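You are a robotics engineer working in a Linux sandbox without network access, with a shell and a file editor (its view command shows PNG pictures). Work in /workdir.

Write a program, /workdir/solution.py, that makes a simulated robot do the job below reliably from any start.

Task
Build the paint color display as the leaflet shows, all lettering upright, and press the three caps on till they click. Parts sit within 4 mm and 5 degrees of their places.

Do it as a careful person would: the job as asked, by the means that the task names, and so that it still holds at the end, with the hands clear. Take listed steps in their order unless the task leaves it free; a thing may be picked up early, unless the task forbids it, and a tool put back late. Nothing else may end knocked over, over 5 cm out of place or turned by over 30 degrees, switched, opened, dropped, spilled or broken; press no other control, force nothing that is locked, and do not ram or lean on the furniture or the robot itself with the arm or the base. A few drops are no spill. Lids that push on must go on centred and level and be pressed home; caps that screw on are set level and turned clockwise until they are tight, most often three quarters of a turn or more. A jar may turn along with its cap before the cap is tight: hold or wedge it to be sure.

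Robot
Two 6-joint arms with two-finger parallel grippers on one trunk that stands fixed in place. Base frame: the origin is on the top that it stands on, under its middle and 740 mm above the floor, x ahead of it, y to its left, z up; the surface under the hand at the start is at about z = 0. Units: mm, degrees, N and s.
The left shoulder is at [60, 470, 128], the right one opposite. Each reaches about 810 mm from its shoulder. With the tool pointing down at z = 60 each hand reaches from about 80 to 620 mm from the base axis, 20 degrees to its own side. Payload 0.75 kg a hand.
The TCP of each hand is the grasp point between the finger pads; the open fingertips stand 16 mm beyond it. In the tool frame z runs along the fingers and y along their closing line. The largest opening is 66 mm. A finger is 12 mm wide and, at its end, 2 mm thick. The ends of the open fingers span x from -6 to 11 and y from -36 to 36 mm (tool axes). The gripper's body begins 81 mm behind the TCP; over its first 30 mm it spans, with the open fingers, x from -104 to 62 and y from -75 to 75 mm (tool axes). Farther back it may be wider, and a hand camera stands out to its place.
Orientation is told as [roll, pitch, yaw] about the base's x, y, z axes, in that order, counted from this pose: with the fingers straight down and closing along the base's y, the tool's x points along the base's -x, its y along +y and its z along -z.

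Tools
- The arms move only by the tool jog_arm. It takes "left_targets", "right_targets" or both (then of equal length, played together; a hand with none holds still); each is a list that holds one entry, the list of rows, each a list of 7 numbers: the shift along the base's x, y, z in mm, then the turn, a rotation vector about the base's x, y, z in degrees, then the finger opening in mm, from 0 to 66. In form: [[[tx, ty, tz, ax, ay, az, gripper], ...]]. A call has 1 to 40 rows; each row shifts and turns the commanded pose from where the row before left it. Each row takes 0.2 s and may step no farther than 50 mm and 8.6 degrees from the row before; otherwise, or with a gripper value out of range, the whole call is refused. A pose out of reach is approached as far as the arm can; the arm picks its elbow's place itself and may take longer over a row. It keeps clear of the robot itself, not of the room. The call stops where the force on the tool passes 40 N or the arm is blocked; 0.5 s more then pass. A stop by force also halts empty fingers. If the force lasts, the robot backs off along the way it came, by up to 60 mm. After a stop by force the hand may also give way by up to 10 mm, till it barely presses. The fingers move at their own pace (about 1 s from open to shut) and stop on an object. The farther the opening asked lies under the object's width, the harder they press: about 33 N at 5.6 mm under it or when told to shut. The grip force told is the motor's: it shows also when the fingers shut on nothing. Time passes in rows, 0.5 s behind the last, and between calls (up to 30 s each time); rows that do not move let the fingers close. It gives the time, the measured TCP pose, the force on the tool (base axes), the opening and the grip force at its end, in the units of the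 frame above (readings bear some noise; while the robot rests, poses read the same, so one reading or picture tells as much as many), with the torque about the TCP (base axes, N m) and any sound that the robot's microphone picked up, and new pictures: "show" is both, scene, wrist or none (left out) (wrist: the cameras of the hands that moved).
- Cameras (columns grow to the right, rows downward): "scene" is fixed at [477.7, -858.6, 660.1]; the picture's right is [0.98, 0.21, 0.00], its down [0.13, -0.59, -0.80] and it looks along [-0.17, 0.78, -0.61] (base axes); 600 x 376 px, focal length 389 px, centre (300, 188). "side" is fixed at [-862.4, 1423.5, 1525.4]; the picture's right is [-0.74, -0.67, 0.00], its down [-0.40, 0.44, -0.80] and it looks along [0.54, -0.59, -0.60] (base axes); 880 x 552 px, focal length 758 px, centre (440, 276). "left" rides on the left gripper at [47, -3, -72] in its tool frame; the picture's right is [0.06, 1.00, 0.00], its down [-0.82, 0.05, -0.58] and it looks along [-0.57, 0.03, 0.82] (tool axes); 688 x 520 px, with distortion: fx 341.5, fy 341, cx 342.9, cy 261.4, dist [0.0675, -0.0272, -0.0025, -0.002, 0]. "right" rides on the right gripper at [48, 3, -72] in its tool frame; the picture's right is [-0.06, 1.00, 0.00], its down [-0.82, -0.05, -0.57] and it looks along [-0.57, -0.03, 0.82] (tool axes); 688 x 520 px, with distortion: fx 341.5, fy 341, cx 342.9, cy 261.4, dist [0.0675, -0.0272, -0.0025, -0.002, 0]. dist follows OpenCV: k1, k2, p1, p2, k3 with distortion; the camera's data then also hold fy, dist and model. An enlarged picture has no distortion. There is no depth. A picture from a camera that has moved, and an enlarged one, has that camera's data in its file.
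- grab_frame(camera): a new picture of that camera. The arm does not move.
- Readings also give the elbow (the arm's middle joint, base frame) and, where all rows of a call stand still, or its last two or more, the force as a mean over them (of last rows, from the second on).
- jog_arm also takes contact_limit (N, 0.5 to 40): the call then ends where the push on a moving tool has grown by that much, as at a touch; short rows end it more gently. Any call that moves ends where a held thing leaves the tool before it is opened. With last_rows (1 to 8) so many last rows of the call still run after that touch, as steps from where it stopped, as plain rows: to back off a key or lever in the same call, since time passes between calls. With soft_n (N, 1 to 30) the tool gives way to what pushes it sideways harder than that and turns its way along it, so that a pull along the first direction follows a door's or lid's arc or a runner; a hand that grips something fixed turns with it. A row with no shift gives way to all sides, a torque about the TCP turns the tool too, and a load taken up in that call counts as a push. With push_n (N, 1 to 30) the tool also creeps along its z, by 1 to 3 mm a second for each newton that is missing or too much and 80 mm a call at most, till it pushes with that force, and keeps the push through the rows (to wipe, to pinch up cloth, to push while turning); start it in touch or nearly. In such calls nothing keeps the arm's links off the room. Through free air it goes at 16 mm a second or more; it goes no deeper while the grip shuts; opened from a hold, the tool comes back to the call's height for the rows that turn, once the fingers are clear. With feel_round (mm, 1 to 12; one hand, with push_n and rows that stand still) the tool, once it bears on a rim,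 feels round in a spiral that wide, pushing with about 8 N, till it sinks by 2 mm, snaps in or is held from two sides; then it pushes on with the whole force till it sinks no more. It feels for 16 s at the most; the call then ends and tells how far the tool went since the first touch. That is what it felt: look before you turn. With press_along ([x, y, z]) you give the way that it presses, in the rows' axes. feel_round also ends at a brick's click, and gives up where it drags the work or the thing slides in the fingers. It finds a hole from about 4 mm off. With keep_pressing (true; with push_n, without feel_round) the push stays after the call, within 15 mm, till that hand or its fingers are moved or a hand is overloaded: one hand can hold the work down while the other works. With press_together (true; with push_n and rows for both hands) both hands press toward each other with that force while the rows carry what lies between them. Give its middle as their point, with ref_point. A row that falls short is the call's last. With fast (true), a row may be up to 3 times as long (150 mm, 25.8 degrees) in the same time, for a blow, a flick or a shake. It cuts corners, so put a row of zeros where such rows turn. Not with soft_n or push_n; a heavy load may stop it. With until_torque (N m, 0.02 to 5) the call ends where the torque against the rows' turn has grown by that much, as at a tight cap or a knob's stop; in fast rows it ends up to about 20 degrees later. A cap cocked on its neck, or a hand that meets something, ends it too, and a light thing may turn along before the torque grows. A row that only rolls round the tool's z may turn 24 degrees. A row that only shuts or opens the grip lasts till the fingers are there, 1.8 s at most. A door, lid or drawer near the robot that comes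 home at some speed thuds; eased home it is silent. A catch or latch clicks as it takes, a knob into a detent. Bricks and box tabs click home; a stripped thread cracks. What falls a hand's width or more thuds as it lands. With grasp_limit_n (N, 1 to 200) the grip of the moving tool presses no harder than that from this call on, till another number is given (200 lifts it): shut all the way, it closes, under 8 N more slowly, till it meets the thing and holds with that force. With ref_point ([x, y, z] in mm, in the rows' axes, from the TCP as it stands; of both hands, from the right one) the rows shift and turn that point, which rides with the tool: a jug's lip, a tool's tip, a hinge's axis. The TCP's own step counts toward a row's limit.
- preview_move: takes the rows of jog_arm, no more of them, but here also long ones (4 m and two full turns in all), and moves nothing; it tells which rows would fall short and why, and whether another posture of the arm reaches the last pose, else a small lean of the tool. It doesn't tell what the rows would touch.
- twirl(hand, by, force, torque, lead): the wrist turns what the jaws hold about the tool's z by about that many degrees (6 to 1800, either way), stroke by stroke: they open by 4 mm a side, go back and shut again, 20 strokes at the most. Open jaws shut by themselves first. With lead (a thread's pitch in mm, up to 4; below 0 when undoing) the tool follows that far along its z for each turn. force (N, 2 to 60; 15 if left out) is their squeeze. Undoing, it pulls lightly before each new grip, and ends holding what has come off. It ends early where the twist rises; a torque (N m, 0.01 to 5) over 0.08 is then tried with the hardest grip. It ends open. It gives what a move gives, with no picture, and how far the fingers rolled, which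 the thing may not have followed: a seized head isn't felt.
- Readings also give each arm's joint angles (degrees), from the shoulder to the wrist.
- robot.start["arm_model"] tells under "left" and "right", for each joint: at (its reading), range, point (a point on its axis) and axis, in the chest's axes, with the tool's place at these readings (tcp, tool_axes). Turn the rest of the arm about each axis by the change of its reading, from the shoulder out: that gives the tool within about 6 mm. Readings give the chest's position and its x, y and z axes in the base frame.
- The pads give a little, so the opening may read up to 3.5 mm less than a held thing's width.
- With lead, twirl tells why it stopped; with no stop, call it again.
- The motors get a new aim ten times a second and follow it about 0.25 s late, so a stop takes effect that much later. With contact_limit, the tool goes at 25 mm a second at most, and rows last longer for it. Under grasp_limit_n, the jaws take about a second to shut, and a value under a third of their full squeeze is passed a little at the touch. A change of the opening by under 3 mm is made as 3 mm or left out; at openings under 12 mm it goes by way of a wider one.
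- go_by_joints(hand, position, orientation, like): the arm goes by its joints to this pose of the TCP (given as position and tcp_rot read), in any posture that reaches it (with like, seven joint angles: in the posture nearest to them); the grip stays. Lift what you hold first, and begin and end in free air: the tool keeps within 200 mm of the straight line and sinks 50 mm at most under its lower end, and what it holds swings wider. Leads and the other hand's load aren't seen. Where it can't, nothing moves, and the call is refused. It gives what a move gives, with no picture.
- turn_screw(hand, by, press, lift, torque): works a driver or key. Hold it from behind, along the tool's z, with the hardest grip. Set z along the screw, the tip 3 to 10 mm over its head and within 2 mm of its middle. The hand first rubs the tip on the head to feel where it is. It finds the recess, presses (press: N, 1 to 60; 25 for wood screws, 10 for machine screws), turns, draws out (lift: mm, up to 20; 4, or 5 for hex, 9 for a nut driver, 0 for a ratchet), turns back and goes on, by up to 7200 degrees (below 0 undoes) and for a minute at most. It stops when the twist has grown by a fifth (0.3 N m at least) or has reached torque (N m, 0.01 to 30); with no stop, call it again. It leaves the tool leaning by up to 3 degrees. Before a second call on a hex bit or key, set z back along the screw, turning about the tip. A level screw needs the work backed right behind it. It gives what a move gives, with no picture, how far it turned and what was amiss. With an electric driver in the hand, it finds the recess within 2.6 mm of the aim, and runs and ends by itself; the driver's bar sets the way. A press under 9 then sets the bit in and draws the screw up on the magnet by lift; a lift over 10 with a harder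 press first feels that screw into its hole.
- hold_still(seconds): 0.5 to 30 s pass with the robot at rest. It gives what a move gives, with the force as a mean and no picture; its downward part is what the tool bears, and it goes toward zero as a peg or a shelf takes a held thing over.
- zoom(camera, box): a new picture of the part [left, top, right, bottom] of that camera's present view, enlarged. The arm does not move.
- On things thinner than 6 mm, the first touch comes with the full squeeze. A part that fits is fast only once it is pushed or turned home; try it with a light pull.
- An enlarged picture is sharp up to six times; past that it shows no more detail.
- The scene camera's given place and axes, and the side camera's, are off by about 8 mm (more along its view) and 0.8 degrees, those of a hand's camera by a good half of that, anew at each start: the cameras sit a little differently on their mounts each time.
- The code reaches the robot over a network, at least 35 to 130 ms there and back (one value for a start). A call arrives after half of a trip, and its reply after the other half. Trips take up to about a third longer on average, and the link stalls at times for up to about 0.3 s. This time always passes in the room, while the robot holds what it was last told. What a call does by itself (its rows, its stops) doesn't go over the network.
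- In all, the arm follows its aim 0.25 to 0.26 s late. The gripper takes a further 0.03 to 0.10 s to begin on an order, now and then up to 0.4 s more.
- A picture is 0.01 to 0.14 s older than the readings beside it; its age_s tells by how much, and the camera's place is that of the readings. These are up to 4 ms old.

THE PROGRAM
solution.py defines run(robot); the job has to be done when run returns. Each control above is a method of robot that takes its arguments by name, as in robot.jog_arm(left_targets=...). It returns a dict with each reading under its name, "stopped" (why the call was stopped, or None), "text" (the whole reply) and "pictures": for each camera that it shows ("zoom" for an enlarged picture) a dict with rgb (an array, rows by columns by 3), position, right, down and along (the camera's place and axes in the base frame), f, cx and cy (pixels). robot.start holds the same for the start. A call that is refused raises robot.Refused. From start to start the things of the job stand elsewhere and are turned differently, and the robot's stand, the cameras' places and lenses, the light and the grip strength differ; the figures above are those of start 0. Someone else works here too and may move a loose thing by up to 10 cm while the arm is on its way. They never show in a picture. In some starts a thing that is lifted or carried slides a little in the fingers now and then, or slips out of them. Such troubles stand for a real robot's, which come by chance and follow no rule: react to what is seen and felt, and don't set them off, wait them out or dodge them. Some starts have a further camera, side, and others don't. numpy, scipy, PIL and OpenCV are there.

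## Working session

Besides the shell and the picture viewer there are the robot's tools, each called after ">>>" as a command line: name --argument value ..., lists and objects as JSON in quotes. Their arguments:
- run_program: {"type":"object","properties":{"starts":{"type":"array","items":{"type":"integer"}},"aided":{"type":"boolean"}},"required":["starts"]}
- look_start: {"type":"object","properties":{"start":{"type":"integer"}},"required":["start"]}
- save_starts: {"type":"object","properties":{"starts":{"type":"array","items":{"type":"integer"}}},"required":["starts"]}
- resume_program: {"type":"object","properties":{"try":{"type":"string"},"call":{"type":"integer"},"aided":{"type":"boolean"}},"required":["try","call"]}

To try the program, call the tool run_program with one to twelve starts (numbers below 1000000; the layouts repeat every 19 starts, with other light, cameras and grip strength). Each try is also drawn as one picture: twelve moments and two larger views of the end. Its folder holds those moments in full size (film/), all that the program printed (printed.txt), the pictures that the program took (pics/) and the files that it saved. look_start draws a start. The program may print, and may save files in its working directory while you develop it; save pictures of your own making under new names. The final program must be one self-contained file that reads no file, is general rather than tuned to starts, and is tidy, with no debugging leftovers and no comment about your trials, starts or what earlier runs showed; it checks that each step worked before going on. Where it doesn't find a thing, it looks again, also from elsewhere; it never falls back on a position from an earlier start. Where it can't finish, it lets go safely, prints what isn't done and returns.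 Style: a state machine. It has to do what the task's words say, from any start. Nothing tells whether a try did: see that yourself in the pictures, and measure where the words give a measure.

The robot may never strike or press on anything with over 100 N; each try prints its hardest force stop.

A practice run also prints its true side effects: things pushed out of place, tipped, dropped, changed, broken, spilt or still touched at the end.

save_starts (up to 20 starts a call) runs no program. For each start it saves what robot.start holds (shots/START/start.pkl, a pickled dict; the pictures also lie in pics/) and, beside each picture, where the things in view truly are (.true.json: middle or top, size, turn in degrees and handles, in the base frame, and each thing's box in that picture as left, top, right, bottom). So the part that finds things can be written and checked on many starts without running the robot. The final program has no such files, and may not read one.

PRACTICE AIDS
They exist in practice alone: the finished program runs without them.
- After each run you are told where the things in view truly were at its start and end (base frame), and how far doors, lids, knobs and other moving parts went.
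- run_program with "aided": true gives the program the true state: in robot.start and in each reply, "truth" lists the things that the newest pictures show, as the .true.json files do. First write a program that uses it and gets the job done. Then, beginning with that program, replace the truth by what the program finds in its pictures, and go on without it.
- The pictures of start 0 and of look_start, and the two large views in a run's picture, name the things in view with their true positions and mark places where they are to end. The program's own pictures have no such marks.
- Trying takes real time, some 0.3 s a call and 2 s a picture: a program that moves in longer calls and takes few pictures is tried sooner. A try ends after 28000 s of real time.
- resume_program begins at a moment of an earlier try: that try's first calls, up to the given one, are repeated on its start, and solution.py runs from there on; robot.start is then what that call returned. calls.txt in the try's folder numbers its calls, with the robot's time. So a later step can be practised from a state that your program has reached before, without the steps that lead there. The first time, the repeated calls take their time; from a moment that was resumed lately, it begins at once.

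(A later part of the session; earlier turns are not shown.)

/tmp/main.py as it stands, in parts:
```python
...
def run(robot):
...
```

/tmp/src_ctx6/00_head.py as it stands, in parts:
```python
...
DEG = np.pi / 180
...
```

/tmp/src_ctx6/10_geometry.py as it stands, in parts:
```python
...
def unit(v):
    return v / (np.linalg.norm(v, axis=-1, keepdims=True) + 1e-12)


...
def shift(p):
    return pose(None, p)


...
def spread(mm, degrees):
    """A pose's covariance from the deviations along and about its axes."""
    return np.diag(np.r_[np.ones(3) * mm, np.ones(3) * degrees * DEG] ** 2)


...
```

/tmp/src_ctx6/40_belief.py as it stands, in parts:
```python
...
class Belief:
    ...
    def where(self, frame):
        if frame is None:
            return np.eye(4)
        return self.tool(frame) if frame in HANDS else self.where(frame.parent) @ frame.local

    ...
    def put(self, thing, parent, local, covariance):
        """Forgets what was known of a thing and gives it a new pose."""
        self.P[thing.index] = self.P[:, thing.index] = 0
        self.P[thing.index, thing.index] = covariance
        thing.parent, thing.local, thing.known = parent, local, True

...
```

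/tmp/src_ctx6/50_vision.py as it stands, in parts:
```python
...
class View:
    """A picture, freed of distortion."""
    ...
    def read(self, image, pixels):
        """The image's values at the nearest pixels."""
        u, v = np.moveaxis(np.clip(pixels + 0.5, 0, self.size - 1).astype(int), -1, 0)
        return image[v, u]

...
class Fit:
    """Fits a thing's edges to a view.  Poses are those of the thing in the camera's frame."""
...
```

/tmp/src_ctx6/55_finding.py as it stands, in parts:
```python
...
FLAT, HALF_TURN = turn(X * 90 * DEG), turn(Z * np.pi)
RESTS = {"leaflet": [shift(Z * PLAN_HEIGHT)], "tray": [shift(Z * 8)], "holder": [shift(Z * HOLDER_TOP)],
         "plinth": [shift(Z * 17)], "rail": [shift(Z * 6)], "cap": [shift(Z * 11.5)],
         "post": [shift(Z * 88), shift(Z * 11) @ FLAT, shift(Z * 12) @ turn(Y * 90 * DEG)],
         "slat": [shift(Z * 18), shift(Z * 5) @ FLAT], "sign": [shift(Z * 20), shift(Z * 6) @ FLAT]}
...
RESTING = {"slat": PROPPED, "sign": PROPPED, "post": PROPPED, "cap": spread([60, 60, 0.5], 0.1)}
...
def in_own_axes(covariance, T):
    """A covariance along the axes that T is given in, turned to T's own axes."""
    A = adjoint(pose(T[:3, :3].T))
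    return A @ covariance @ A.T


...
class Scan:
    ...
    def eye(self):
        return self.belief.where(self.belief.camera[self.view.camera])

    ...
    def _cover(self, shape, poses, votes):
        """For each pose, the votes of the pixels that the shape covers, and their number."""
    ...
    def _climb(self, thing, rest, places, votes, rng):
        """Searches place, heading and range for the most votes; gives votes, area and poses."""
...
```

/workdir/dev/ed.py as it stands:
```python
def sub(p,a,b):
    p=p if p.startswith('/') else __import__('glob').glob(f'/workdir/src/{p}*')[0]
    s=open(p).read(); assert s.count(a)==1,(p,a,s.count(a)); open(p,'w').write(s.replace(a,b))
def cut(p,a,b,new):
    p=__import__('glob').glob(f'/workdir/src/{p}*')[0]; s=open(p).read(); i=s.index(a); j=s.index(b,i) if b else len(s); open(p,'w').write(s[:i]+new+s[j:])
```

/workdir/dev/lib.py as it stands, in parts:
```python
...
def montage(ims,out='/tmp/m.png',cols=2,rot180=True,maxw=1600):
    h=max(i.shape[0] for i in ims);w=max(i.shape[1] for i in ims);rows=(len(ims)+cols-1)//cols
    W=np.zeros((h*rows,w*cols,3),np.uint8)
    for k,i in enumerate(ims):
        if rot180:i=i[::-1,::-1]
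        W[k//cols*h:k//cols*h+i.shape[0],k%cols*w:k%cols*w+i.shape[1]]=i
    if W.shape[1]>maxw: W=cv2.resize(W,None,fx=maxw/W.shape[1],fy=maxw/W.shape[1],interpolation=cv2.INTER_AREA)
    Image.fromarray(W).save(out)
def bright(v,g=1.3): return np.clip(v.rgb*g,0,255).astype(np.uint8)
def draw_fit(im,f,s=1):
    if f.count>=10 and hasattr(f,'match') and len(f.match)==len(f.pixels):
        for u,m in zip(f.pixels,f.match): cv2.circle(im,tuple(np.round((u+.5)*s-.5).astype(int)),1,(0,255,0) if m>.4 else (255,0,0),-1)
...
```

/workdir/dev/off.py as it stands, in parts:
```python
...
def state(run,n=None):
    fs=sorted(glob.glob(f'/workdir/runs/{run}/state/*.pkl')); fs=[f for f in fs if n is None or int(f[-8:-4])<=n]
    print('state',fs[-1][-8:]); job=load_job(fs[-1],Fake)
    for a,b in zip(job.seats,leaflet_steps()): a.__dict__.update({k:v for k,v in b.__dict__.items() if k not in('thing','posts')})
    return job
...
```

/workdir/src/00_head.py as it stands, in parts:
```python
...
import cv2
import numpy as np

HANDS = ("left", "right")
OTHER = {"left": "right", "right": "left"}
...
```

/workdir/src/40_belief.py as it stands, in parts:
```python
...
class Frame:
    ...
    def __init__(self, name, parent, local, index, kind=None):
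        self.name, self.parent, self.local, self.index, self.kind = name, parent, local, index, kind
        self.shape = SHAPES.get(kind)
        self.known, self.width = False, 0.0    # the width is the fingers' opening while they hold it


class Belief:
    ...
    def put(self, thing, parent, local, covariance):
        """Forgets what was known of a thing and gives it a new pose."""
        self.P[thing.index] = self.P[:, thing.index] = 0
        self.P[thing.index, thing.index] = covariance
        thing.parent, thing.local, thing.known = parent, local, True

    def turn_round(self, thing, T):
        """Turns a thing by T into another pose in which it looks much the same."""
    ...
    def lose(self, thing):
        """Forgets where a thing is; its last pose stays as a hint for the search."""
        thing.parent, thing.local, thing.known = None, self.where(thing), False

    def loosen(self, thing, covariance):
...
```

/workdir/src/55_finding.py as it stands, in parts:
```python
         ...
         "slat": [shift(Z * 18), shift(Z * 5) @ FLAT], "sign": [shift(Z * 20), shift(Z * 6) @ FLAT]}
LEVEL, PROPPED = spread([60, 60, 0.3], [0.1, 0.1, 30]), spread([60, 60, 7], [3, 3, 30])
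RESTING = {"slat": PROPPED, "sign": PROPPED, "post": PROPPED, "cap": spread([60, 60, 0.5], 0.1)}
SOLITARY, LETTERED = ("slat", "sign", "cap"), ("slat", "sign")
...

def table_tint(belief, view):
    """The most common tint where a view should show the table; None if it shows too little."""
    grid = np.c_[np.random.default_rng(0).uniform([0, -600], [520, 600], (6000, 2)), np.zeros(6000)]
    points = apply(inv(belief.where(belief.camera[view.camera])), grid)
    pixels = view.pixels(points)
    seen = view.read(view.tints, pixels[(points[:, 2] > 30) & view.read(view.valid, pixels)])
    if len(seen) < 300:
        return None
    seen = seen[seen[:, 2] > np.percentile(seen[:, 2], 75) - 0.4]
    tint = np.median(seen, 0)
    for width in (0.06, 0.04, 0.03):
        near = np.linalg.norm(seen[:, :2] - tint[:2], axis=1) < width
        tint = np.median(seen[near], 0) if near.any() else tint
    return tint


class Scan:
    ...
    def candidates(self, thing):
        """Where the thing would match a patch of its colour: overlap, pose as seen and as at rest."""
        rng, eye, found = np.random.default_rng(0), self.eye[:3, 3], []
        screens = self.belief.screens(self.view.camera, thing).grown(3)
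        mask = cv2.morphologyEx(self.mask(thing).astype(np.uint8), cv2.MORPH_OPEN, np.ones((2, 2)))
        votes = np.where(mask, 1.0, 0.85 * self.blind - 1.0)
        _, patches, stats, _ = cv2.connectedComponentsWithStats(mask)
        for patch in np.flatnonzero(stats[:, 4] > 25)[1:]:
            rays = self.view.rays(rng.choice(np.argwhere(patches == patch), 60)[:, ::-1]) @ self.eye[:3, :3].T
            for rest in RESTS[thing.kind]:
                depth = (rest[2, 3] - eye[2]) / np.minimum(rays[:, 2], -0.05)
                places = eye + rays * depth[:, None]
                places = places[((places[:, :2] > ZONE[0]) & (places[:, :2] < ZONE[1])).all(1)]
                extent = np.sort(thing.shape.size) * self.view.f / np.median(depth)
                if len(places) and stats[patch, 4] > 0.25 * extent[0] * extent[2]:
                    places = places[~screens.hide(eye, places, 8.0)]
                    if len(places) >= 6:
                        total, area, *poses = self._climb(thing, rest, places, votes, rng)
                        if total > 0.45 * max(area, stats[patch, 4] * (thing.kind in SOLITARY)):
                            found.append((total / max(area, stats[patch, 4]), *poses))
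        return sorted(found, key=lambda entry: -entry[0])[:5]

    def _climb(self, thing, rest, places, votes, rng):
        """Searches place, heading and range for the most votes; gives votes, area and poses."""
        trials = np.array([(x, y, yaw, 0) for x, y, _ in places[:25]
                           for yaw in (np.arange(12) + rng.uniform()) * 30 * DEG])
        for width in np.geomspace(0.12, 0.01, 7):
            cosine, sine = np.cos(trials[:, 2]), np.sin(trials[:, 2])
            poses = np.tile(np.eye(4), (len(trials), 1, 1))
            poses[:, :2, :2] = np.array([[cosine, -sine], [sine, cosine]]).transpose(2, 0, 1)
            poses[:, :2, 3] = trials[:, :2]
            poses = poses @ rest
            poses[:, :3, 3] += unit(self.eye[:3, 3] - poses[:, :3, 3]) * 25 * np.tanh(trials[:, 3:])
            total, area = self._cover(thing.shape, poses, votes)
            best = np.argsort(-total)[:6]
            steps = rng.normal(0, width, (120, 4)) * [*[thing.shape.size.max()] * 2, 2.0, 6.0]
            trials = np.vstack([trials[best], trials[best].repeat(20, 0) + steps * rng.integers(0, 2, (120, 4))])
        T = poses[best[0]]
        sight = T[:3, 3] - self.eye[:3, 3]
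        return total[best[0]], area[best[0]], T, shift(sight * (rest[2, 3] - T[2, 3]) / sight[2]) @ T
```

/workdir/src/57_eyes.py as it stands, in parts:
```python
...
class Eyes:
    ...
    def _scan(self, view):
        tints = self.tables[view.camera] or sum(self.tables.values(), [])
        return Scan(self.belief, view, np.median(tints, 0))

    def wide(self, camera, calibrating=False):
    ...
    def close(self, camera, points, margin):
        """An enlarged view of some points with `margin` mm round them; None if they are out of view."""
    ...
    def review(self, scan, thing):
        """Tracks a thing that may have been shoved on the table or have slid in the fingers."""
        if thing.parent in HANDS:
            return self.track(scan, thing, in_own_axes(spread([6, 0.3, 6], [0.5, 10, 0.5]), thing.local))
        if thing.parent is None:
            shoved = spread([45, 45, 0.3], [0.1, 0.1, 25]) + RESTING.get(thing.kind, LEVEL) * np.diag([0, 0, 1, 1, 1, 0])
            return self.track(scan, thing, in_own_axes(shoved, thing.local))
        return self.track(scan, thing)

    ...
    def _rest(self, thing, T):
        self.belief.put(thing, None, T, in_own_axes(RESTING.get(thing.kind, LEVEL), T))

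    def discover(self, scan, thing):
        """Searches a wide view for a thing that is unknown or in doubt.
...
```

```bash
cd /workdir; cat src/90_job*; cat dev/main.py dev/hooks.py dev/off.py
```

```text
# ---------------------------------------------------------------------------- the state machine

class Job:
    """Each state is a method that does one step and returns the next state."""

    PATIENCE = 14    # how many tries and setbacks one part may cost

    def __init__(self, robot):
        self.robot, self.worker = robot, Worker(robot)
        self.belief, self.plinth, self.seats = self.worker.belief, self.worker.plinth, self.worker.seats
        self.plan, self.fitting = None, None
        self.strays, self.failed, self.effort = [], [], collections.Counter()
        self.state = self.survey

    def run(self):
        while self.state:
            try:
                self.state = self.state()
            except (Setback, self.robot.Refused) as trouble:
                print(trouble)
                self.state = {self.let_go: self.finish, self.finish: self.report}.get(self.state, self.recover)

    @property
    def seat(self):
        """The first seat that is still empty."""
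        return next((seat for seat in self.seats if seat.thing is None), None)

    def _loose(self):
        seated = [seat.thing for seat in self.seats]
        return [thing for thing in self.worker.parts if thing.known and thing not in seated]

    def _held(self):
        return self.worker.held("left") or self.worker.held("right")

    def _planner(self, thing, **options):
        return Planner(self.belief, self.plinth, thing, failed=self.failed, **options)

    def _later(self, thing):
        """A planner for the time when the display has grown to where a part is due."""
        due = max(k for k, seat in enumerate(self.seats) if seat.name == thing.name)
        T = self.belief.where(self.plinth)
        return self._planner(thing, more=[SHAPES[seat.kind].boxes.at(T @ seat.place) for seat in self.seats[:due]])

    def _aside(self, thing):
        return self._later(thing).aside(self._planner(thing).picks())

    @staticmethod
    def _ease(planner):
        return min([hold.cost for hold in planner.picks()], default=50.0)

    def _hindrance(self, thing):
        """A loose part that rests on the given one, or else keeps the fingers from it."""
        boxes = thing.shape.boxes.at(self.belief.where(thing))
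        near = {other: other.shape.boxes.at(self.belief.where(other)) for other in self._loose()
                if other is not thing and other.kind != "post"}
        for other, its in near.items():
            if its.centre[0, 2] > boxes.centre[0, 2] + 3 and its.gap(boxes.at(shift(Z * 12))) < -2:
                return other
        if self.plan.cost > 12:
            ease = self._ease(self._planner(thing))
            return next((other for other, its in near.items() if its.gap(boxes, 60) < 60
                         and self._ease(self._planner(thing, without=[other])) < ease - 3), None)
        return None

    # -- the states

    def survey(self):
        self.worker.survey()
        for _ in range(2):
            if not all(thing.known for thing in self.belief.things):
                self.worker.survey(again=True)
        self.belief.surveyed = True
        return self.look_ahead if self.plinth.known else self.let_go

    def look_ahead(self):
        """Notes the parts that the growing display would hem in."""
        plinth = self.plinth.shape.boxes.at(self.belief.where(self.plinth))
        for thing in self._loose():
            if thing.kind != "post" and thing.shape.boxes.at(self.belief.where(thing)).gap(plinth, 100) < 100:
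                if self._ease(self._later(thing)) > max(self._ease(self._planner(thing)) + 1.5, 3.0):
                    self.strays.append(thing)
        return self.choose

    def choose(self):
        """Decides what to do next, from what the hands hold and which seat is next."""
        self.worker.note_losses()
        seat, held, self.fitting = self.seat, self._held(), None
        if seat is None:
            return self.finish
        if self.effort["tries"] > self.PATIENCE:
            return self.let_go
        due = [thing for thing in self._loose() if thing.name == seat.name]
        if held:
            self.plan = self._planner(held).plan(seat) if held in due and held not in self.strays else self._aside(held)
        elif not due or self.effort["searches"] < 1 and not all(thing.known for thing in self.belief.things):
            return self.search
        elif self.strays:
            self.plan = self._aside(self.strays[0])
            if self.plan.cost == np.inf or not self.plan.thing.known:
                self.strays.pop(0)
                return self.choose
        else:
            self.plan = min((self._planner(thing).plan(seat) for thing in due), key=lambda plan: plan.cost)
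        hindrance = None if held else self._hindrance(self.plan.thing)
        if hindrance and self.effort[hindrance] < 2:
            self.effort[hindrance] += 1
            self.strays.insert(0, hindrance)
            return self.choose
        if self.plan.cost == np.inf:
            raise Setback(f"no way to move the {self.plan.thing.name}")
        return {"seat": self.hover, "air": self.hand_over, "table": self.set_down}[self.plan.way] if held else self.pick

    def search(self):
        self.effort.update(searches=1, tries=3)
        for thing in self.belief.things:
            if not thing.known and thing.parent is None and thing.local[:3, 3].any():
                self.worker.search_round(thing)
        if not all(thing.known for thing in self.belief.things):
            self.worker.survey(again=True)
        return self.choose

    def pick(self):
        self.effort["tries"] += 1
        self.worker.take(self.plan.thing, self.plan.first)
        return self.choose

    def hand_over(self):
        self.effort["tries"] += 1
        giver = self.plan.first
        self.worker.make_room(giver.hand, [self.plan.place @ giver.grip.tool])
        self.worker.go(giver.hand, self.plan.place @ giver.grip.tool)
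        self.worker.take(self.plan.thing, self.plan.second)
        return self.choose

    def set_down(self):
        self.worker.set_down(self.plan.thing, self.plan.place)
        if self.plan.thing in self.strays:
            self.strays = [thing for thing in self.strays if thing is not self.plan.thing]
            self.effort["tries"] -= 1
        return self.choose

    def hover(self):
        self.fitting = Fitting(self.worker, self.plan.thing, self.seat)
        self.fitting.hover()
        return self.enter

    def enter(self):
        self.fitting.enter()
        return self.lower

    def lower(self):
        self.fitting.lower()
        return self.check

    def check(self):
        """A cap has to have clicked; any other part has to be seen in its seat."""
        seat, fitting = self.seat, self.fitting
        if not (seat.kind == "cap" and fitting.clicked):
            if not fitting.behold():
                self.worker.find_display()
                if not fitting.behold():
                    self.belief.lose(fitting.thing)
                    raise Setback(f"the {seat.name} is not in its place")
            offset = fitting.offset()
            say('CHECK', offset / [1, 1, 1, DEG, DEG, DEG])
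            if seat.kind == "cap" or np.linalg.norm(offset[:3]) > 3 or np.linalg.norm(offset[3:]) > 4 * DEG:
                self.effort.update(tries=1, presses=1)
                print(f"the {seat.name} is not home yet")
                return self.press if seat.kind != "post" and self.effort["presses"] % 3 else self.choose
        seat.thing, self.failed, self.effort = fitting.thing, [], collections.Counter()
        return self.choose

    def press(self):
        self.fitting.press()
        return self.check

    def recover(self):
        """After a setback: notes what was lost, gets the hands free, and shuns the hold that failed."""
        self.effort["tries"] += 1
        if self.effort["tries"] > self.PATIENCE + 2:
            return self.let_go
        if self.plan and self.plan.first:
            self.failed.append(self.plan.second if self.plan.way == "air" and self._held() else self.plan.first)
        self.worker.note_losses()
        self.worker.back_off()
        if self.fitting:
            self.worker.find_display()
        return self.choose if self.belief.surveyed else self.survey

    def let_go(self):
        """Puts down what is still held."""
        held = self._held()
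        plan = held and self._aside(held)
        if plan and plan.cost < np.inf:
            self.worker.set_down(held, plan.place)
        return self.finish

    def finish(self):
        self.worker.park()
        return self.report

    def report(self):
        missing = [seat.name for seat in self.seats if seat.thing is None]
        print("not done: " + ", ".join(missing) if missing else "the display is built")


def run(robot):
    Job(robot).run()
def gd(h):
    if h is None: return ''
    g=h.grip; T=g.tool@PAD; z=T[:3,2]
    return f"{h.hand[0].upper()}{'E' if abs(g.tool[2,1])>.7 else ''}x{T[0,3]:.0f}p{np.degrees(np.arccos(min(1,abs(z[1] if abs(g.tool[2,1])>.7 else z[2])))):.0f}{'' if np.allclose(h.skew,np.eye(4)) else 'skew'}{'tight' if h.spare<SPARE else ''}"
def truth_line(job):
    b=job.belief; pl=[t for t in DEV['truth'] if t['name']=='display plinth']
    if not pl: return
    P=inv(pose(rot(Z*pl[0]['yaw']*DEG),pl[0]['centre'])); out=[]
    for t in DEV['truth']:
        p=apply(P,t['centre'])
        if t is not pl[0] and abs(p[0])<135 and abs(p[1])<50: out.append(f"{t['name'].split()[0]}{np.round(p).astype(int).tolist()}y{(t['yaw']-pl[0]['yaw']+90)%180-90:.0f}t{t.get('tilt',0)}".replace(' ',''))
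    say('TRUTH plinth',pl[0]['centre'],pl[0]['yaw'],*out)
def _state(name):
    f=getattr(Job,name)
    @functools.wraps(f)
    def g(self):
        flush_overlay(); n=sum(s.thing is not None for s in self.seats); p=self.plan
        if name=='choose' and n!=DEV.get('n_done'): truth_line(self); DEV['n_done']=n
        if n>=STOP and name=='choose': return None
        if name=='look_ahead': say('FOUND',[t.name for t in self.belief.things if not t.known],{t.name:round(v) for t,v in self.worker.eyes.fronts.items()},[t.name for t in self.worker.eyes.unread])
        if name not in('choose','enter','lower'): say('STATE',name,n,self.seat and self.seat.name,*[t.name+'?' for t in self.strays],*([p.thing.name,f'{p.cost:.1f}',gd(p.first),p.way,gd(p.second)] if name in('pick','hover','hand_over','set_down') else []),f'cpu {time.process_time():.0f}')
        if name not in('survey','choose','lower'): save_job(self)
        return f(self)
    setattr(Job,name,g)
for _n in [n for n,f in vars(Job).items() if callable(f) and n not in('run','__init__') and not n.startswith('_')]: _state(_n)
def run(robot):
    robot=Wrap(robot)
    try:
        if RESUME:
            job=load_job(RESUME,robot); DEV['calls']=int(RESUME[-8:-4])
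            for a,b in zip(job.seats,leaflet_steps()): a.__dict__.update({k:v for k,v in b.__dict__.items() if k not in('thing','posts')})
        else: job=Job(robot)
        experiment(job) if 'experiment' in globals() else job.run()
    except Exception:
        import traceback; print(traceback.format_exc())
    flush_overlay(); say('END',f"{time.time()-DEV['t0']:.0f}s wall"); print(' '*2500)
# ======== development hooks (never in the final program)
import pickle,time,os,json,sys
np.set_printoptions(precision=2,suppress=True,linewidth=200)
KEEP=True
DEV=dict(n=0,truth=[],calls=0,t0=time.time(),pending=None,time=0)
def say(*a): print(f"[{DEV['calls']} {DEV['time']:.0f}s]",*a,flush=True)
class Wrap:
    def __init__(s,r): s._r=r; s.start=r.start; s.Refused=r.Refused; DEV['truth']=r.start.get('truth') or []
    def __getattr__(s,n):
        f=getattr(s._r,n)
        def g(**k):
            DEV['calls']+=1; r=f(**k); DEV['time']=r.get('time_s',DEV['time'])
            if r.get('truth'): DEV['truth']=r['truth']
            for key in r:
                if 'sound' in key or 'heard' in key: say('SOUND',key,r[key])
            if r.get('stopped'): say('STOPPED',r['stopped'])
            return r
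        return g
def flush_overlay():
    p=DEV['pending']
    if not p: return
    if p.get('raw') and KEEP:
        os.makedirs('raw',exist_ok=True); v=p['view']; pickle.dump((v.camera,v.f,v.centre,cv2.imencode('.jpg',v.rgb,[1,97])[1],p['raw']),open(f"raw/{p['n']:04d}.pkl",'wb'))
    DEV['pending']=None; im=np.clip(p['view'].rgb*1.25,0,255).astype(np.uint8); txt=[]
    for name,px,m,ok,t in p['fits']:
        for u,k in zip(px,m): cv2.circle(im,tuple(np.round(u).astype(int)),1,((0,255,0) if ok else (0,200,255)) if k>.4 else (255,0,0),-1)
        txt.append(t)
    if p['view'].camera in HANDS: im=np.ascontiguousarray(im[::-1,::-1])
    cv2.putText(im,f"{p['n']} {p['view'].camera}",(4,16),0,.6,(255,0,255),2)
    os.makedirs('ov',exist_ok=True); cv2.imwrite(f"ov/{p['n']:04d}.jpg",im[...,::-1],[1,88])
    say(f"  pic{p['n']} {p['view'].camera} f{p['view'].f:.0f}",' '.join(txt))
_scan0=Eyes._scan
def _scan(self,view):
    flush_overlay(); DEV['pending']=dict(view=view,n=DEV['calls'],fits=[]); return _scan0(self,view)
Eyes._scan=_scan
def note_fit(f,ok):
    p=DEV['pending']
    if p and f.view is p['view'] and hasattr(f,'match') and len(f.match)==len(f.pixels):
        d=untwist(inv(f.expected)@f.pose)
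        if p['view'].f>400: p.setdefault('raw',[]).append((f.thing.name,f.thing.kind,f.pose,f.support,ok,(f.screens.centre,f.screens.axes,f.screens.half)))
        p['fits'].append((f.thing.name,f.pixels,f.match,ok,f"{'' if ok else '!'}{f.thing.name}:{f.support:.2f}/{f.surprise:.1f}"+(f"/{np.linalg.norm(d[:3]):.1f}mm" if f.thing.kind!='fingers' else '')))
_acc0=Fit.accept
def _acc(f): note_fit(f,True); _acc0(f)
Fit.accept=_acc
_run0=Fit.run
def _run(f,start=None):
    DEV.setdefault('last',f); return _run0(f,start)
Fit.run=_run
_track0=Eyes.track
def _track(self,scan,thing,*a,**k):
    DEV.pop('last',None); r=_track0(self,scan,thing,*a,**k)
    if r is False: note_fit(DEV['last'],False)
    return r
Eyes.track=_track
def dump_belief(b,name):
    d=dict(P=b.P,error=b.error,joints=b.joints,opening=b.opening,mount=b.mount,
        frames={k:{n:f.local for n,f in getattr(b,k).items()} for k in('base','camera','fingers')},
        things=[(t.name,t.kind,t.known,t.parent if t.parent is None or t.parent in HANDS else b.things.index(t.parent),t.local) for t in b.things])
    pickle.dump(d,open(name,'wb'))
def save_job(job):
    """pickles the job's whole state for a resume at this call"""
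    sk=job.worker; os.makedirs('state',exist_ok=True); sh={id(v):k for k,v in SHAPES.items()}
    class P(pickle.Pickler):
        def persistent_id(s,o):
            if o is job.robot: return 'robot'
            if id(o) in sh: return 'shape:'+sh[id(o)]
            if o is sk.eyes.frames: return 'frames'
            if o is sk.arms.reading: return 'reading'
            if isinstance(o,type) and o.__name__ in CLASSES: return 'class:'+o.__name__
    def flat(o): return o
    d=dict(job=job,frames={c:dict(f=v.f,centre=v.centre,size=v.size,valid=np.packbits(v.valid)) for c,v in sk.eyes.frames.items()})
    P(open(f"state/{DEV['calls']:04d}.pkl",'wb')).dump(d)
CLASSES={'Job','Worker','Belief','Frame','Arms','Eyes','Seat','Plan','Hold','Grip','Boxes','Fitting'}
def load_job(path,robot):
    frames={}
    class U(pickle.Unpickler):
        def persistent_load(s,k):
            return robot if k=='robot' else frames if k=='frames' else robot.start if k=='reading' else SHAPES[k[6:]] if k.startswith('shape') else globals()[k[6:]]
    d=U(open(path,'rb')).load()
    for c,v in d['frames'].items():
        w=View.__new__(View); w.camera,w.f,w.centre,w.size=c,v['f'],v['centre'],v['size']; w.valid=np.unpackbits(v['valid'])[:w.size.prod()].reshape(w.size[::-1])>0; frames[c]=w
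    return d['job']
MOVES=[]
_play0=Arms._play
def _play(self,hand,aims,**o):
    e=dict(call=DEV['calls']+1,hand=hand,aim0=self.aim[hand].copy(),aims=np.array(aims),q0=self.belief.joints[hand].copy(),way=self.way[hand].copy(),opt=o,anch=self.anchored[hand],why=sys._getframe(1).f_code.co_name+'<'+sys._getframe(2).f_code.co_name,trim=self.trim[hand].copy(),grip=self.grip[hand])
    try: _play0(self,hand,aims,**o)
    finally:
        e.update(q1=self.belief.joints[hand].copy(),force=self.reading.get(hand+'_force'),torque=self.reading.get(hand+'_wrist_torque'),raw=self.reading.get(hand+'_joint angles'),width=self.belief.opening[hand])
        with open('moves.pkl','ab') as f: pickle.dump(e,f)
Arms._play=_play
"""offline access to a saved job state: job=state('025_start31',159)"""
exec(open('/workdir/dev/lib.py').read())
import os
def say(*a): print(*a)
_h=open('/workdir/dev/hooks.py').read(); exec(_h[_h.index('CLASSES='):])
_m=open('/workdir/dev/main.py').read(); exec(_m[:_m.index('def truth_line')])
class Fake:
    start={}
    class Refused(Exception): pass
def state(run,n=None):
    fs=sorted(glob.glob(f'/workdir/runs/{run}/state/*.pkl')); fs=[f for f in fs if n is None or int(f[-8:-4])<=n]
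    print('state',fs[-1][-8:]); job=load_job(fs[-1],Fake)
    for a,b in zip(job.seats,leaflet_steps()): a.__dict__.update({k:v for k,v in b.__dict__.items() if k not in('thing','posts')})
    return job
def nearest(b,hand,q=None,opening=None):
    q=b.joints[hand] if q is None else q; opening=b.opening[hand] if opening is None else opening
    up,fo,to=b.true_links(hand,q)[:3]; parts=dict(upper=UPPER_BOX.at(up),fore=FORE_BOX.at(fo),palm=PALM.at(to),fingers=finger_boxes(opening).at(to))
    for t in b.things:
        if t.parent==hand: parts['load']=t.shape.boxes.at(to@t.local)
    obs={t.name+str(k):t.shape.boxes.at(b.where(t)) for k,t in enumerate(b.things) if t.known and t.parent!=hand}; obs.update(mast=MAST,feet=ARM_FEET,room=TABLE,wall=wall(b),other=b.arm_boxes(OTHER[hand]).grown(4))
    r=[(round(p.gap(o),1),pn,on) for pn,p in parts.items() for on,o in obs.items()]+[(round(p.gap(parts['upper']),1),pn,'upper') for pn,p in parts.items() if pn in('palm','fingers','load')]
    return [(float(a),x,y) for a,x,y in sorted(r)[:3]]
```

```bash
cd /workdir; cat /tmp/exp.py; cat dev/lib.py dev/ed.py dev/build.py; ls runs/034_start6*/drop | head -80 | tr '\n' ' '; cp -r src /tmp/src_ctx8
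```

```text
def experiment(job):
    w=job.worker; b=job.belief; arms=w.arms; R=job.robot; rng=np.random.default_rng(int(os.getcwd().split('start')[1]))
    job.survey(); os.makedirs('drop',exist_ok=True); n=0
    parts=sorted([t for t in w.parts if t.known],key=lambda t:['sign','rail','cap','slat','post'].index(t.kind))
    caps=[t for t in parts if t.kind=='cap']
    def truth_near(thing,p):
        R.grab_frame(camera=w.fixed_cameras[-1]); T1=list(DEV['truth']); R.grab_frame(camera='scene')
        key={'sign':'sign','rail':'rail','cap':'cap','post':'grooved'}.get(thing.kind,thing.name)
        c=[t for t in T1+DEV['truth'] if key in t['name']]
        others=[b.where(o)[:3,3] for o in w.parts if o is not thing and o.known and o.name==thing.name]
        c=[t for t in c if all(np.linalg.norm(o-t['centre'])>20 for o in others)]
        return min(c,key=lambda t:np.linalg.norm(np.array(t['centre'])[:2]-p[:2]),default=None)
    for thing in parts:
        try:
            for _ in range(3):
                if thing.parent not in HANDS and thing.known:
                    picks=job._planner(thing).picks()
                    if picks: w.take(thing,picks[0])
            if thing.parent not in HANDS: say('not picked',thing.name); continue
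            hand=thing.parent; T0=b.tool(hand); P=b.where(w.plinth)[:3,3]
            for _ in range(60):
                s=rng.uniform(.15,1); p=(1-s)*T0[:3,3]+s*(P+[0,rng.uniform(-80,80),0]); p[2]=rng.uniform(120,270)+(60 if thing.kind=='post' else 0)
                T=pose(rot(Z*rng.uniform(-1,1))@rot(rng.normal(0,.2,3))@T0[:3,:3],p)
                if Space(b,hand).cost(T,30)<2: break
            w.go(hand,T); arms.heard=''; arms.set_grip(hand,40.); R.hold_still(seconds=3); p=b.where(thing)[:3,3]; b.lose(thing); w.go(hand,PARK[hand])
            t=truth_near(thing,p)
            say('DROP',n,thing.name,'from',np.round(p),t and (t['centre'],t['yaw'],t.get('tilt')))
            at=np.array([t['centre'] if t else [*p[:2],15]],float); used=[]
            for k in range(2):
                if w.watch(hand,at,np.diag([1,1,0])*(1-.5*k),used):
                    wide=R.grab_frame(camera=hand)['pictures'][hand]; t=min([u for u in DEV['truth'] if t and u['name']==t['name']],key=lambda u:np.linalg.norm(u['centre']-at[0]),default=t)
                    keep=[]; z0=R._r.zoom
                    class Z_:
                        def zoom(s,**kw): r=R.zoom(**kw); keep.append(r['pictures']['zoom']); return r
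                    w.eyes.robot=Z_(); w.eyes.close(hand,at,25+thing.shape.size.max()/2); w.eyes.robot=R
                    save_job(job); pickle.dump(dict(call=DEV['calls'],hand=hand,part=w.parts.index(thing),wide=wide,zoom=keep[0] if keep else None,truth=t),open(f'drop/{n:02d}_{k}.pkl','wb'))
            if t:
                b.put(thing,None,pose(rot(Z*t['yaw']*DEG)@rot(X*(t.get('tilt') or 0)*DEG),t['centre']),spread(5,5))
            n+=1; w.go(hand,PARK[hand])
        except Setback as e:
            print(e); w.note_losses(); w.back_off()
            for h in HANDS:
                if w.held(h): arms.set_grip(h,40.); b.lose(w.held(h))
"""loads the src modules as one namespace, plus drawing helpers"""
import glob,pickle,sys,time
for _f in sorted(glob.glob('/workdir/src/[0-9]*.py')): exec(compile(open(_f).read(),_f,'exec'))
from PIL import Image
np.set_printoptions(precision=2,suppress=True,linewidth=200)
def montage(ims,out='/tmp/m.png',cols=2,rot180=True,maxw=1600):
    h=max(i.shape[0] for i in ims);w=max(i.shape[1] for i in ims);rows=(len(ims)+cols-1)//cols
    W=np.zeros((h*rows,w*cols,3),np.uint8)
    for k,i in enumerate(ims):
        if rot180:i=i[::-1,::-1]
        W[k//cols*h:k//cols*h+i.shape[0],k%cols*w:k%cols*w+i.shape[1]]=i
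    if W.shape[1]>maxw: W=cv2.resize(W,None,fx=maxw/W.shape[1],fy=maxw/W.shape[1],interpolation=cv2.INTER_AREA)
    Image.fromarray(W).save(out)
def bright(v,g=1.3): return np.clip(v.rgb*g,0,255).astype(np.uint8)
def draw_fit(im,f,s=1):
    if f.count>=10 and hasattr(f,'match') and len(f.match)==len(f.pixels):
        for u,m in zip(f.pixels,f.match): cv2.circle(im,tuple(np.round((u+.5)*s-.5).astype(int)),1,(0,255,0) if m>.4 else (255,0,0),-1)
def draw_boxes(im,v,B,col=(255,255,0)):
    S=np.array(list(itertools.product((-1,1),repeat=3)))
    for c,R,h in zip(B.centre,B.axes,B.half):
        P=c+(S*h)@R.T
        for i in range(8):
            for b in(1,2,4):
                if not i&b and P[i,2]>5 and P[i|b,2]>5:
                    cv2.line(im,*[tuple(np.clip(np.round(v.pixels(P[k])),-9999,9999).astype(int)) for k in(i,i|b)],col,1)
KIND={'display plinth':'plinth','grooved post':'post','top rail':'rail','china post cap':'cap','title sign':'sign'}
def kind_of(t): return KIND.get(t['name'],'slat' if 'slat' in t['name'] else None)
def truth_pose(t):
    R=rot(Z*t['yaw']*DEG)
    if t.get('tilt',0)>60: R=R@rot(X*np.pi/2)
    return pose(R,t['centre'])
def start_of(s):
    return pickle.load(open(f'/workdir/shots/{s%19}/start.pkl','rb'))
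def plot(series,w=520,h=400,title=''):
    im=np.full((h,w,3),255,np.uint8); A=np.vstack(series); lo,hi=A.min(0),A.max(0); hi=np.maximum(hi,lo+1e-9)
    f=lambda p:(int(30+(p[0]-lo[0])/(hi[0]-lo[0])*(w-45)),int(h-20-(p[1]-lo[1])/(hi[1]-lo[1])*(h-45)))
    for S,c in zip(series,itertools.cycle([(0,0,255),(255,0,0),(0,150,0),(0,0,0),(200,120,0)])):
        for p,q in zip(S,S[1:]): cv2.line(im,f(p),f(q),c,1)
        for p in S: cv2.circle(im,f(p),2,c,-1)
    cv2.putText(im,f'{title} x {lo[0]:.2f}..{hi[0]:.2f} y {lo[1]:.2f}..{hi[1]:.2f}',(5,14),0,.45,(0,0,0)); return im
import re,json
def truth_of(s):
    out=[];cur=None
    for l in open('/workdir/dev/truth.txt'):
        if l.startswith('start'): cur=int(l.split()[1]); continue
        if cur==s%19:
            m=re.match(r'\s*(.*?)\s+\[(.*?)\] \[(.*?)\] yaw (\S+) tilt (\S+)',l)
            out.append(dict(name=m[1],centre=np.array(eval(m[2])),yaw=float(m[4]),tilt=float(m[5])))
    return out
def load_belief(path,s):
    d=pickle.load(open(path,'rb')); st=start_of(s)
    st=dict(st); st['pictures']={k:v for k,v in st['pictures'].items() if k in d['frames']['camera']}
    if 'side' in d['frames']['camera'] and 'side' not in st['pictures']: st['pictures']['side']=start_of(0)['pictures']['side']
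    b=Belief(st)
    for n,k,known,parent,local in d['things']: b.add(n,k)
    for t,(n,k,known,parent,local) in zip(b.things,d['things']):
        t.known,t.local=known,local; t.parent=parent if parent is None or parent in HANDS else b.things[parent]
    b.P,b.error,b.joints,b.opening,b.mount=d['P'],d['error'],d['joints'],d['opening'],d['mount']
    for k,v in d['frames'].items():
        for n,l in v.items(): getattr(b,k)[n].local=l
    b.surveyed=True
    return b
def heading(T): return np.arctan2(T[1, 0], T[0, 0])
def moves(run):
    out=[]
    with open(f'/workdir/runs/{run}/moves.pkl','rb') as f:
        while True:
            try: out.append(pickle.load(f))
            except EOFError: return out
def sub(p,a,b):
    p=p if p.startswith('/') else __import__('glob').glob(f'/workdir/src/{p}*')[0]
    s=open(p).read(); assert s.count(a)==1,(p,a,s.count(a)); open(p,'w').write(s.replace(a,b))
def cut(p,a,b,new):
    p=__import__('glob').glob(f'/workdir/src/{p}*')[0]; s=open(p).read(); i=s.index(a); j=s.index(b,i) if b else len(s); open(p,'w').write(s[:i]+new+s[j:])
"""python dev/build.py [main.py]: concatenates src into solution.py; with an argument, adds the dev hooks and that file"""
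import glob,sys
text='\n\n'.join(open(f).read().rstrip('\n')+'\n' for f in sorted(glob.glob('/workdir/src/[0-9]*.py')))
if len(sys.argv)>1:
    text+='\n\n'+open('/workdir/dev/hooks.py').read()
    if sys.argv[1]!='-': text+='\n\n'+open(sys.argv[1]).read()
else: text=''.join(l for l in text.splitlines(True) if not l.lstrip().startswith('say('))
compile(text,'solution.py','exec'); open('/workdir/solution.py','w').write(text); print(text.count('\n'),'lines')
runs/034_start62/drop: 00_0.pkl 00_1.pkl 01_0.pkl 01_1.pkl 02_0.pkl 02_1.pkl 03_0.pkl 03_1.pkl 04_0.pkl 04_1.pkl 05_0.pkl 05_1.pkl 06_0.pkl 06_1.pkl 07_0.pkl 07_1.pkl 08_0.pkl 08_1.pkl 09_0.pkl 09_1.pkl 10_0.pkl 10_1.pkl 11_0.pkl 11_1.pkl 12_0.pkl 12_1.pkl 13_0.pkl 13_1.pkl 14_0.pkl 14_1.pkl  runs/034_start65/drop: 00_0.pkl 00_1.pkl 01_0.pkl 01_1.pkl 02_0.pkl 02_1.pkl 03_0.pkl 03_1.pkl 04_0.pkl 04_1.pkl 05_0.pkl 05_1.pkl 06_0.pkl 06_1.pkl 07_0.pkl 07_1.pkl 08_0.pkl 08_1.pkl 09_0.pkl 09_1.pkl 10_0.pkl 10_1.pkl 11_0.pkl 11_1.pkl 12_0.pkl 12_1.pkl 13_0.pkl 13_1.pkl  runs/034_start66/drop: 00_0.pkl 00_1.pkl 01_0.pkl 01_1.pkl 02_0.pkl 02_1.pkl 03_0.pkl 03_1.pkl 04_0.pkl 04_1.pkl 05_0.pkl 05_1.pkl 06_0.pkl 06_1.pkl 07_0.pkl 07_1.pkl 08_0.pkl 
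```

```bash
cd /workdir; cat > /tmp/e.py <<'EOF'
exec(open('/workdir/dev/ed.py').read())
sub('00','import numpy as np\n','import numpy as np\nfrom scipy.spatial.transform import Rotation\n')
sub('40','''        self.known, self.width = False, 0.0    # the width is the fingers' opening while they hold it
''','''        self.known, self.tumbled = False, False    # a tumbled part may lie any way, and on anything
        self.width = 0.0    # the fingers' opening while they hold it
''')
sub('40','''        thing.parent, thing.local, thing.known = parent, local, True
''','''        thing.parent, thing.local, thing.known = parent, local, True
        thing.tumbled &= parent is None
''')
sub('40','''        thing.parent, thing.local, thing.known = None, self.where(thing), False
''','''        thing.parent, thing.local, thing.known, thing.tumbled = None, self.where(thing), False, True
''')
sub('55','''LEVEL, PROPPED = spread([60, 60, 0.3], [0.1, 0.1, 30]), spread([60, 60, 7], [3, 3, 30])
''','''UPSET = {"cap": [shift(Z * 11.5) @ FLAT], "rail": [shift(Z * 14) @ FLAT]}
LEVEL, PROPPED = spread([60, 60, 0.3], [0.1, 0.1, 30]), spread([60, 60, 7], [3, 3, 30])
TUMBLED = spread([60, 60, 15], [10, 10, 30])
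''')
sub('55','''def table_tint(''','''def resting(thing):
    return TUMBLED if thing.tumbled else RESTING.get(thing.kind, LEVEL)


def rests(thing):
    if not thing.tumbled:
        return RESTS[thing.kind]
    return [shift(Z * lift) @ rest for lift in (0, 30) for rest in RESTS[thing.kind] + UPSET.get(thing.kind, [])]


def table_tint(''')
sub('55','for rest in RESTS[thing.kind]:\n                depth','for rest in rests(thing):\n                depth')
cut('55','    def _climb',None,'''    def _climb(self, thing, rest, places, votes, rng):
        """Searches place, range, heading and any tilt for the most votes; gives votes, area and poses."""
        trials = np.array([(x, y, 0, yaw, 0, 0) for x, y, _ in places[:25]
                           for yaw in (np.arange(12) + rng.uniform()) * 30 * DEG])
        scales = [*[thing.shape.size.max()] * 2, 6.0, 2.0, *[2.0 * thing.tumbled] * 2]
        for width in np.geomspace(0.12, 0.01, 14 if thing.tumbled else 7):
            poses = np.tile(np.eye(4), (len(trials), 1, 1))
            poses[:, :3, :3] = Rotation.from_euler("ZYX", trials[:, 3:]).as_matrix() @ rest[:3, :3]
            poses[:, :2, 3], poses[:, 2, 3] = trials[:, :2], rest[2, 3]
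            poses[:, :3, 3] += unit(self.eye[:3, 3] - poses[:, :3, 3]) * 25 * np.tanh(trials[:, 2:3])
            total, area = self._cover(thing.shape, poses, votes)
            best = np.argsort(-total * (1 - 0.1 * (trials[:, 4:] ** 2).sum(1)))[:6]
            steps = rng.normal(0, width, (120, 6)) * scales * rng.integers(0, 2, (120, 6))
            trials = np.vstack([trials[best], trials[best].repeat(20, 0) + steps])
        T = poses[best[0]]
        sight = T[:3, 3] - self.eye[:3, 3]
        return total[best[0]], area[best[0]], T, shift(sight * (rest[2, 3] - T[2, 3]) / sight[2]) @ T
''')
sub('57','''        self.belief.put(thing, None, T, in_own_axes(RESTING.get(thing.kind, LEVEL), T))''','''        self.belief.put(thing, None, T, in_own_axes(resting(thing), T))''')
sub('57','''RESTING.get(thing.kind, LEVEL) * np.diag''','''resting(thing) * np.diag''')
EOF
python /tmp/e.py
cat > dev/tdrop.py <<'EOF'
exec(open('/workdir/dev/off.py').read())
VALID={62:[0,1,2,3],65:[0,1,2,4,5,6,7,8,9,10,11,12,13],66:[0,1,2,3,9,10,11,12,13,14,15]}
import io,contextlib
def load(s,n,k):
    p=f'/workdir/runs/034_start{s}/drop/{n:02d}_{k}.pkl'
    if not os.path.exists(p): return
    d=pickle.load(open(p,'rb'))
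    with contextlib.redirect_stdout(io.StringIO()): job=state(f'034_start{s}',d['call'])
    for t in job.belief.things: t.tumbled=False
    return d,job
class R:
    def __init__(s,d): s.d=d
    def grab_frame(s,camera): return dict(pictures={camera:s.d['wide']})
    def zoom(s,camera,box): return dict(pictures=dict(zoom=s.d['zoom']))
def tilt(T): return np.degrees(np.arccos(np.clip(T[2,2],-1,1)))
ims=[]; sel=sys.argv[1:]
for s,ns in VALID.items():
  for n in ns:
    for k in (0,1):
        r=load(s,n,k)
        if not r: continue
        d,job=r; w=job.worker; b=job.belief; thing=w.parts[d['part']]; t=d['truth']; e=w.eyes; e.robot=R(d)
        if sel and not any(x in(thing.kind,f'{s}.{n}') for x in sel): continue
        thing.tumbled=True; e.trust[thing]=0; t0=time.time()
        scan=e.wide(d['hand']); ok=e.discover(scan,thing); close=e._scan(View(d['hand'],d['zoom'])); im=bright(close.view)
        line=f"{s}.{n}.{k} {thing.name:7s} truth {t['centre']} t{t.get('tilt')}"
        if ok:
            T=b.where(thing); line+=f" err {np.round(T[:3,3]-t['centre'])} tilt {tilt(T):.0f} sup {e.trust[thing]:.2f}"
            f=Fit(close,thing); f.run(); draw_fit(im,f)
        else: line+=' NOT FOUND'
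        print(line,f'{time.time()-t0:.1f}s'); cv2.putText(im,f'{s}.{n}.{k}',(20,50),0,1.6,(255,0,255),3); ims.append(im)
montage(ims,cols=max(2,int(np.ceil(np.sqrt(len(ims)*1.1)))),rot180=False)
EOF
python dev/tdrop.py
```

```text
62.0.0 sign    truth [386.0, -122.0, 38.0] t90 err [ 9. -6. -2.] tilt 94 sup 0.51 0.8s
62.0.1 sign    truth [386.0, -122.0, 38.0] t90 err [-5.  9. -3.] tilt 94 sup 0.61 0.8s
62.1.0 rail    truth [229.0, -194.0, 6.0] t180 err [-1.  3. -1.] tilt 0 sup 0.95 0.7s
62.1.1 rail    truth [229.0, -194.0, 6.0] t180 err [-6.  5. -3.] tilt 1 sup 0.80 0.8s
62.2.0 cap     truth [345.0, -313.0, 11.0] t90 err [ 2.  7. -4.] tilt 7 sup 0.43 1.0s
62.2.1 cap     truth [345.0, -313.0, 11.0] t90 err [1. 3. 1.] tilt 96 sup 0.75 1.0s
62.3.0 cap     truth [434.0, -434.0, 40.0] t0 err [2. 4. 1.] tilt 4 sup 0.79 0.8s
62.3.1 cap     truth [434.0, -434.0, 40.0] t0 err [3. 3. 1.] tilt 4 sup 0.79 0.8s
65.0.0 sign    truth [564.0, -114.0, 53.0] t77 NOT FOUND 0.4s
65.0.1 sign    truth [564.0, -114.0, 53.0] t77 NOT FOUND 0.4s
65.1.0 rail    truth [201.0, 236.0, 6.0] t0 err [-1. 15. -3.] tilt 6 sup 0.75 0.7s
65.1.1 rail    truth [201.0, 236.0, 6.0] t0 err [-2.  5.  1.] tilt 0 sup 0.77 0.5s
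65.2.0 cap     truth [443.0, 22.0, 45.0] t90 err [0. 7. 2.] tilt 87 sup 0.64 0.7s
65.2.1 cap     truth [443.0, 22.0, 45.0] t90 err [-2.  5.  4.] tilt 5 sup 0.48 0.8s
65.4.0 cap     truth [325.0, -206.0, 11.0] t90 NOT FOUND 1.1s
65.4.1 cap     truth [325.0, -206.0, 11.0] t90 err [-0.  6.  8.] tilt 9 sup 0.46 1.1s
65.5.0 red     truth [225.0, 37.0, 5.0] t90 err [1. 4. 3.] tilt 85 sup 0.63 0.8s
65.5.1 red     truth [225.0, 37.0, 5.0] t90 err [-10.   4.   0.] tilt 96 sup 0.69 0.8s
65.6.0 black   truth [456.0, 264.0, 10.0] t67 err [-6.  6.  8.] tilt 27 sup 0.43 0.8s
65.6.1 black   truth [456.0, 264.0, 10.0] t67 err [-1.  6.  1.] tilt 113 sup 0.80 0.9s
65.7.0 orange  truth [480.0, 420.0, 11.0] t85 err [-2.  5.  1.] tilt 85 sup 0.67 0.9s
65.7.1 orange  truth [480.0, 420.0, 11.0] t85 err [-2.  5. -0.] tilt 102 sup 0.73 0.9s
65.8.0 blue    truth [251.0, 366.0, 11.0] t117 err [-3.  3.  0.] tilt 68 sup 0.64 1.0s
65.8.1 blue    truth [251.0, 366.0, 11.0] t117 err [-3.  5.  1.] tilt 46 sup 0.55 0.9s
65.9.0 white   truth [346.0, 334.0, 20.0] t90 err [-9. 13. 28.] tilt 21 sup 0.51 1.1s
65.9.1 white   truth [346.0, 334.0, 20.0] t90 err [-3.  3. -2.] tilt 92 sup 0.65 1.2s
65.10.0 pink    truth [334.0, 175.0, 16.0] t0 err [  5. -12.   3.] tilt 3 sup 0.46 0.7s
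65.10.1 pink    truth [334.0, 175.0, 16.0] t0 err [-11. -12. -16.] tilt 23 sup 0.78 0.8s
65.11.0 post    truth [318.0, -166.0, 12.0] t90 NOT FOUND 1.4s
65.11.1 post    truth [318.0, -166.0, 12.0] t90 err [ 3. -0. -7.] tilt 90 sup 0.65 1.4s
65.12.0 post    truth [577.0, -171.0, 11.0] t90 err [-9.  1. 14.] tilt 90 sup 0.64 0.9s
65.12.1 post    truth [577.0, -171.0, 11.0] t90 err [1. 3. 3.] tilt 90 sup 0.80 1.3s
65.13.0 post    truth [443.0, -146.0, 88.0] t0 NOT FOUND 1.4s
65.13.1 post    truth [443.0, -146.0, 88.0] t0 err [134. -22. -73.] tilt 91 sup 0.71 1.3s
66.0.0 sign    truth [256.0, 3.0, 50.0] t0 err [-1.  2. -2.] tilt 0 sup 0.75 1.0s
66.0.1 sign    truth [256.0, 3.0, 50.0] t0 NOT FOUND 1.1s
66.1.0 rail    truth [112.0, -60.0, 6.0] t180 err [-3.  0. -2.] tilt 1 sup 0.66 0.7s
66.1.1 rail    truth [112.0, -60.0, 6.0] t180 err [-3.  1.  7.] tilt 5 sup 0.91 0.5s
66.2.0 cap     truth [255.0, -451.0, 11.0] t90 err [-6. -8. -8.] tilt 95 sup 0.50 1.3s
66.2.1 cap     truth [255.0, -451.0, 11.0] t90 err [-23. -32.   5.] tilt 10 sup 0.79 1.1s
66.3.0 cap     truth [337.0, -171.0, 12.0] t158 err [  9.  -7. -28.] tilt 124 sup 0.57 0.9s
66.3.1 cap     truth [337.0, -171.0, 12.0] t158 err [-5.  0.  7.] tilt 11 sup 0.57 1.1s
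66.9.0 yellow  truth [138.0, -87.0, 5.0] t90 err [-2.  1. -1.] tilt 88 sup 0.78 1.0s
66.9.1 yellow  truth [138.0, -87.0, 5.0] t90 err [-2.  2.  1.] tilt 87 sup 0.83 1.0s
66.10.0 green   truth [352.0, 88.0, 14.0] t90 err [ 0. -0. -0.] tilt 91 sup 0.70 1.0s
66.10.1 green   truth [352.0, 88.0, 14.0] t90 err [ 2.  2. -4.] tilt 95 sup 0.79 0.9s
66.11.0 white   truth [213.0, 40.0, 39.0] t90 err [-1. -1.  1.] tilt 90 sup 0.73 1.4s
66.11.1 white   truth [213.0, 40.0, 39.0] t90 err [-1.  1.  1.] tilt 89 sup 0.72 1.0s
66.12.0 pink    truth [354.0, 189.0, 16.0] t0 err [-1.  3.  3.] tilt 8 sup 0.65 0.8s
66.12.1 pink    truth [354.0, 189.0, 16.0] t0 err [ 0. -0.  1.] tilt 2 sup 0.76 0.9s
66.13.0 post    truth [209.0, -223.0, 28.0] t104 NOT FOUND 1.4s
66.13.1 post    truth [209.0, -223.0, 28.0] t104 err [-5.  2.  1.] tilt 105 sup 0.70 1.3s
66.14.0 post    truth [336.0, -66.0, 35.0] t70 err [-5. -0. -0.] tilt 72 sup 0.70 1.1s
66.14.1 post    truth [336.0, -66.0, 35.0] t70 NOT FOUND 1.2s
66.15.0 post    truth [429.0, -298.0, 11.0] t90 err [-5. -3.  2.] tilt 91 sup 0.83 1.1s
66.15.1 post    truth [429.0, -298.0, 11.0] t90 err [-5. -3.  1.] tilt 89 sup 0.70 1.0s
```

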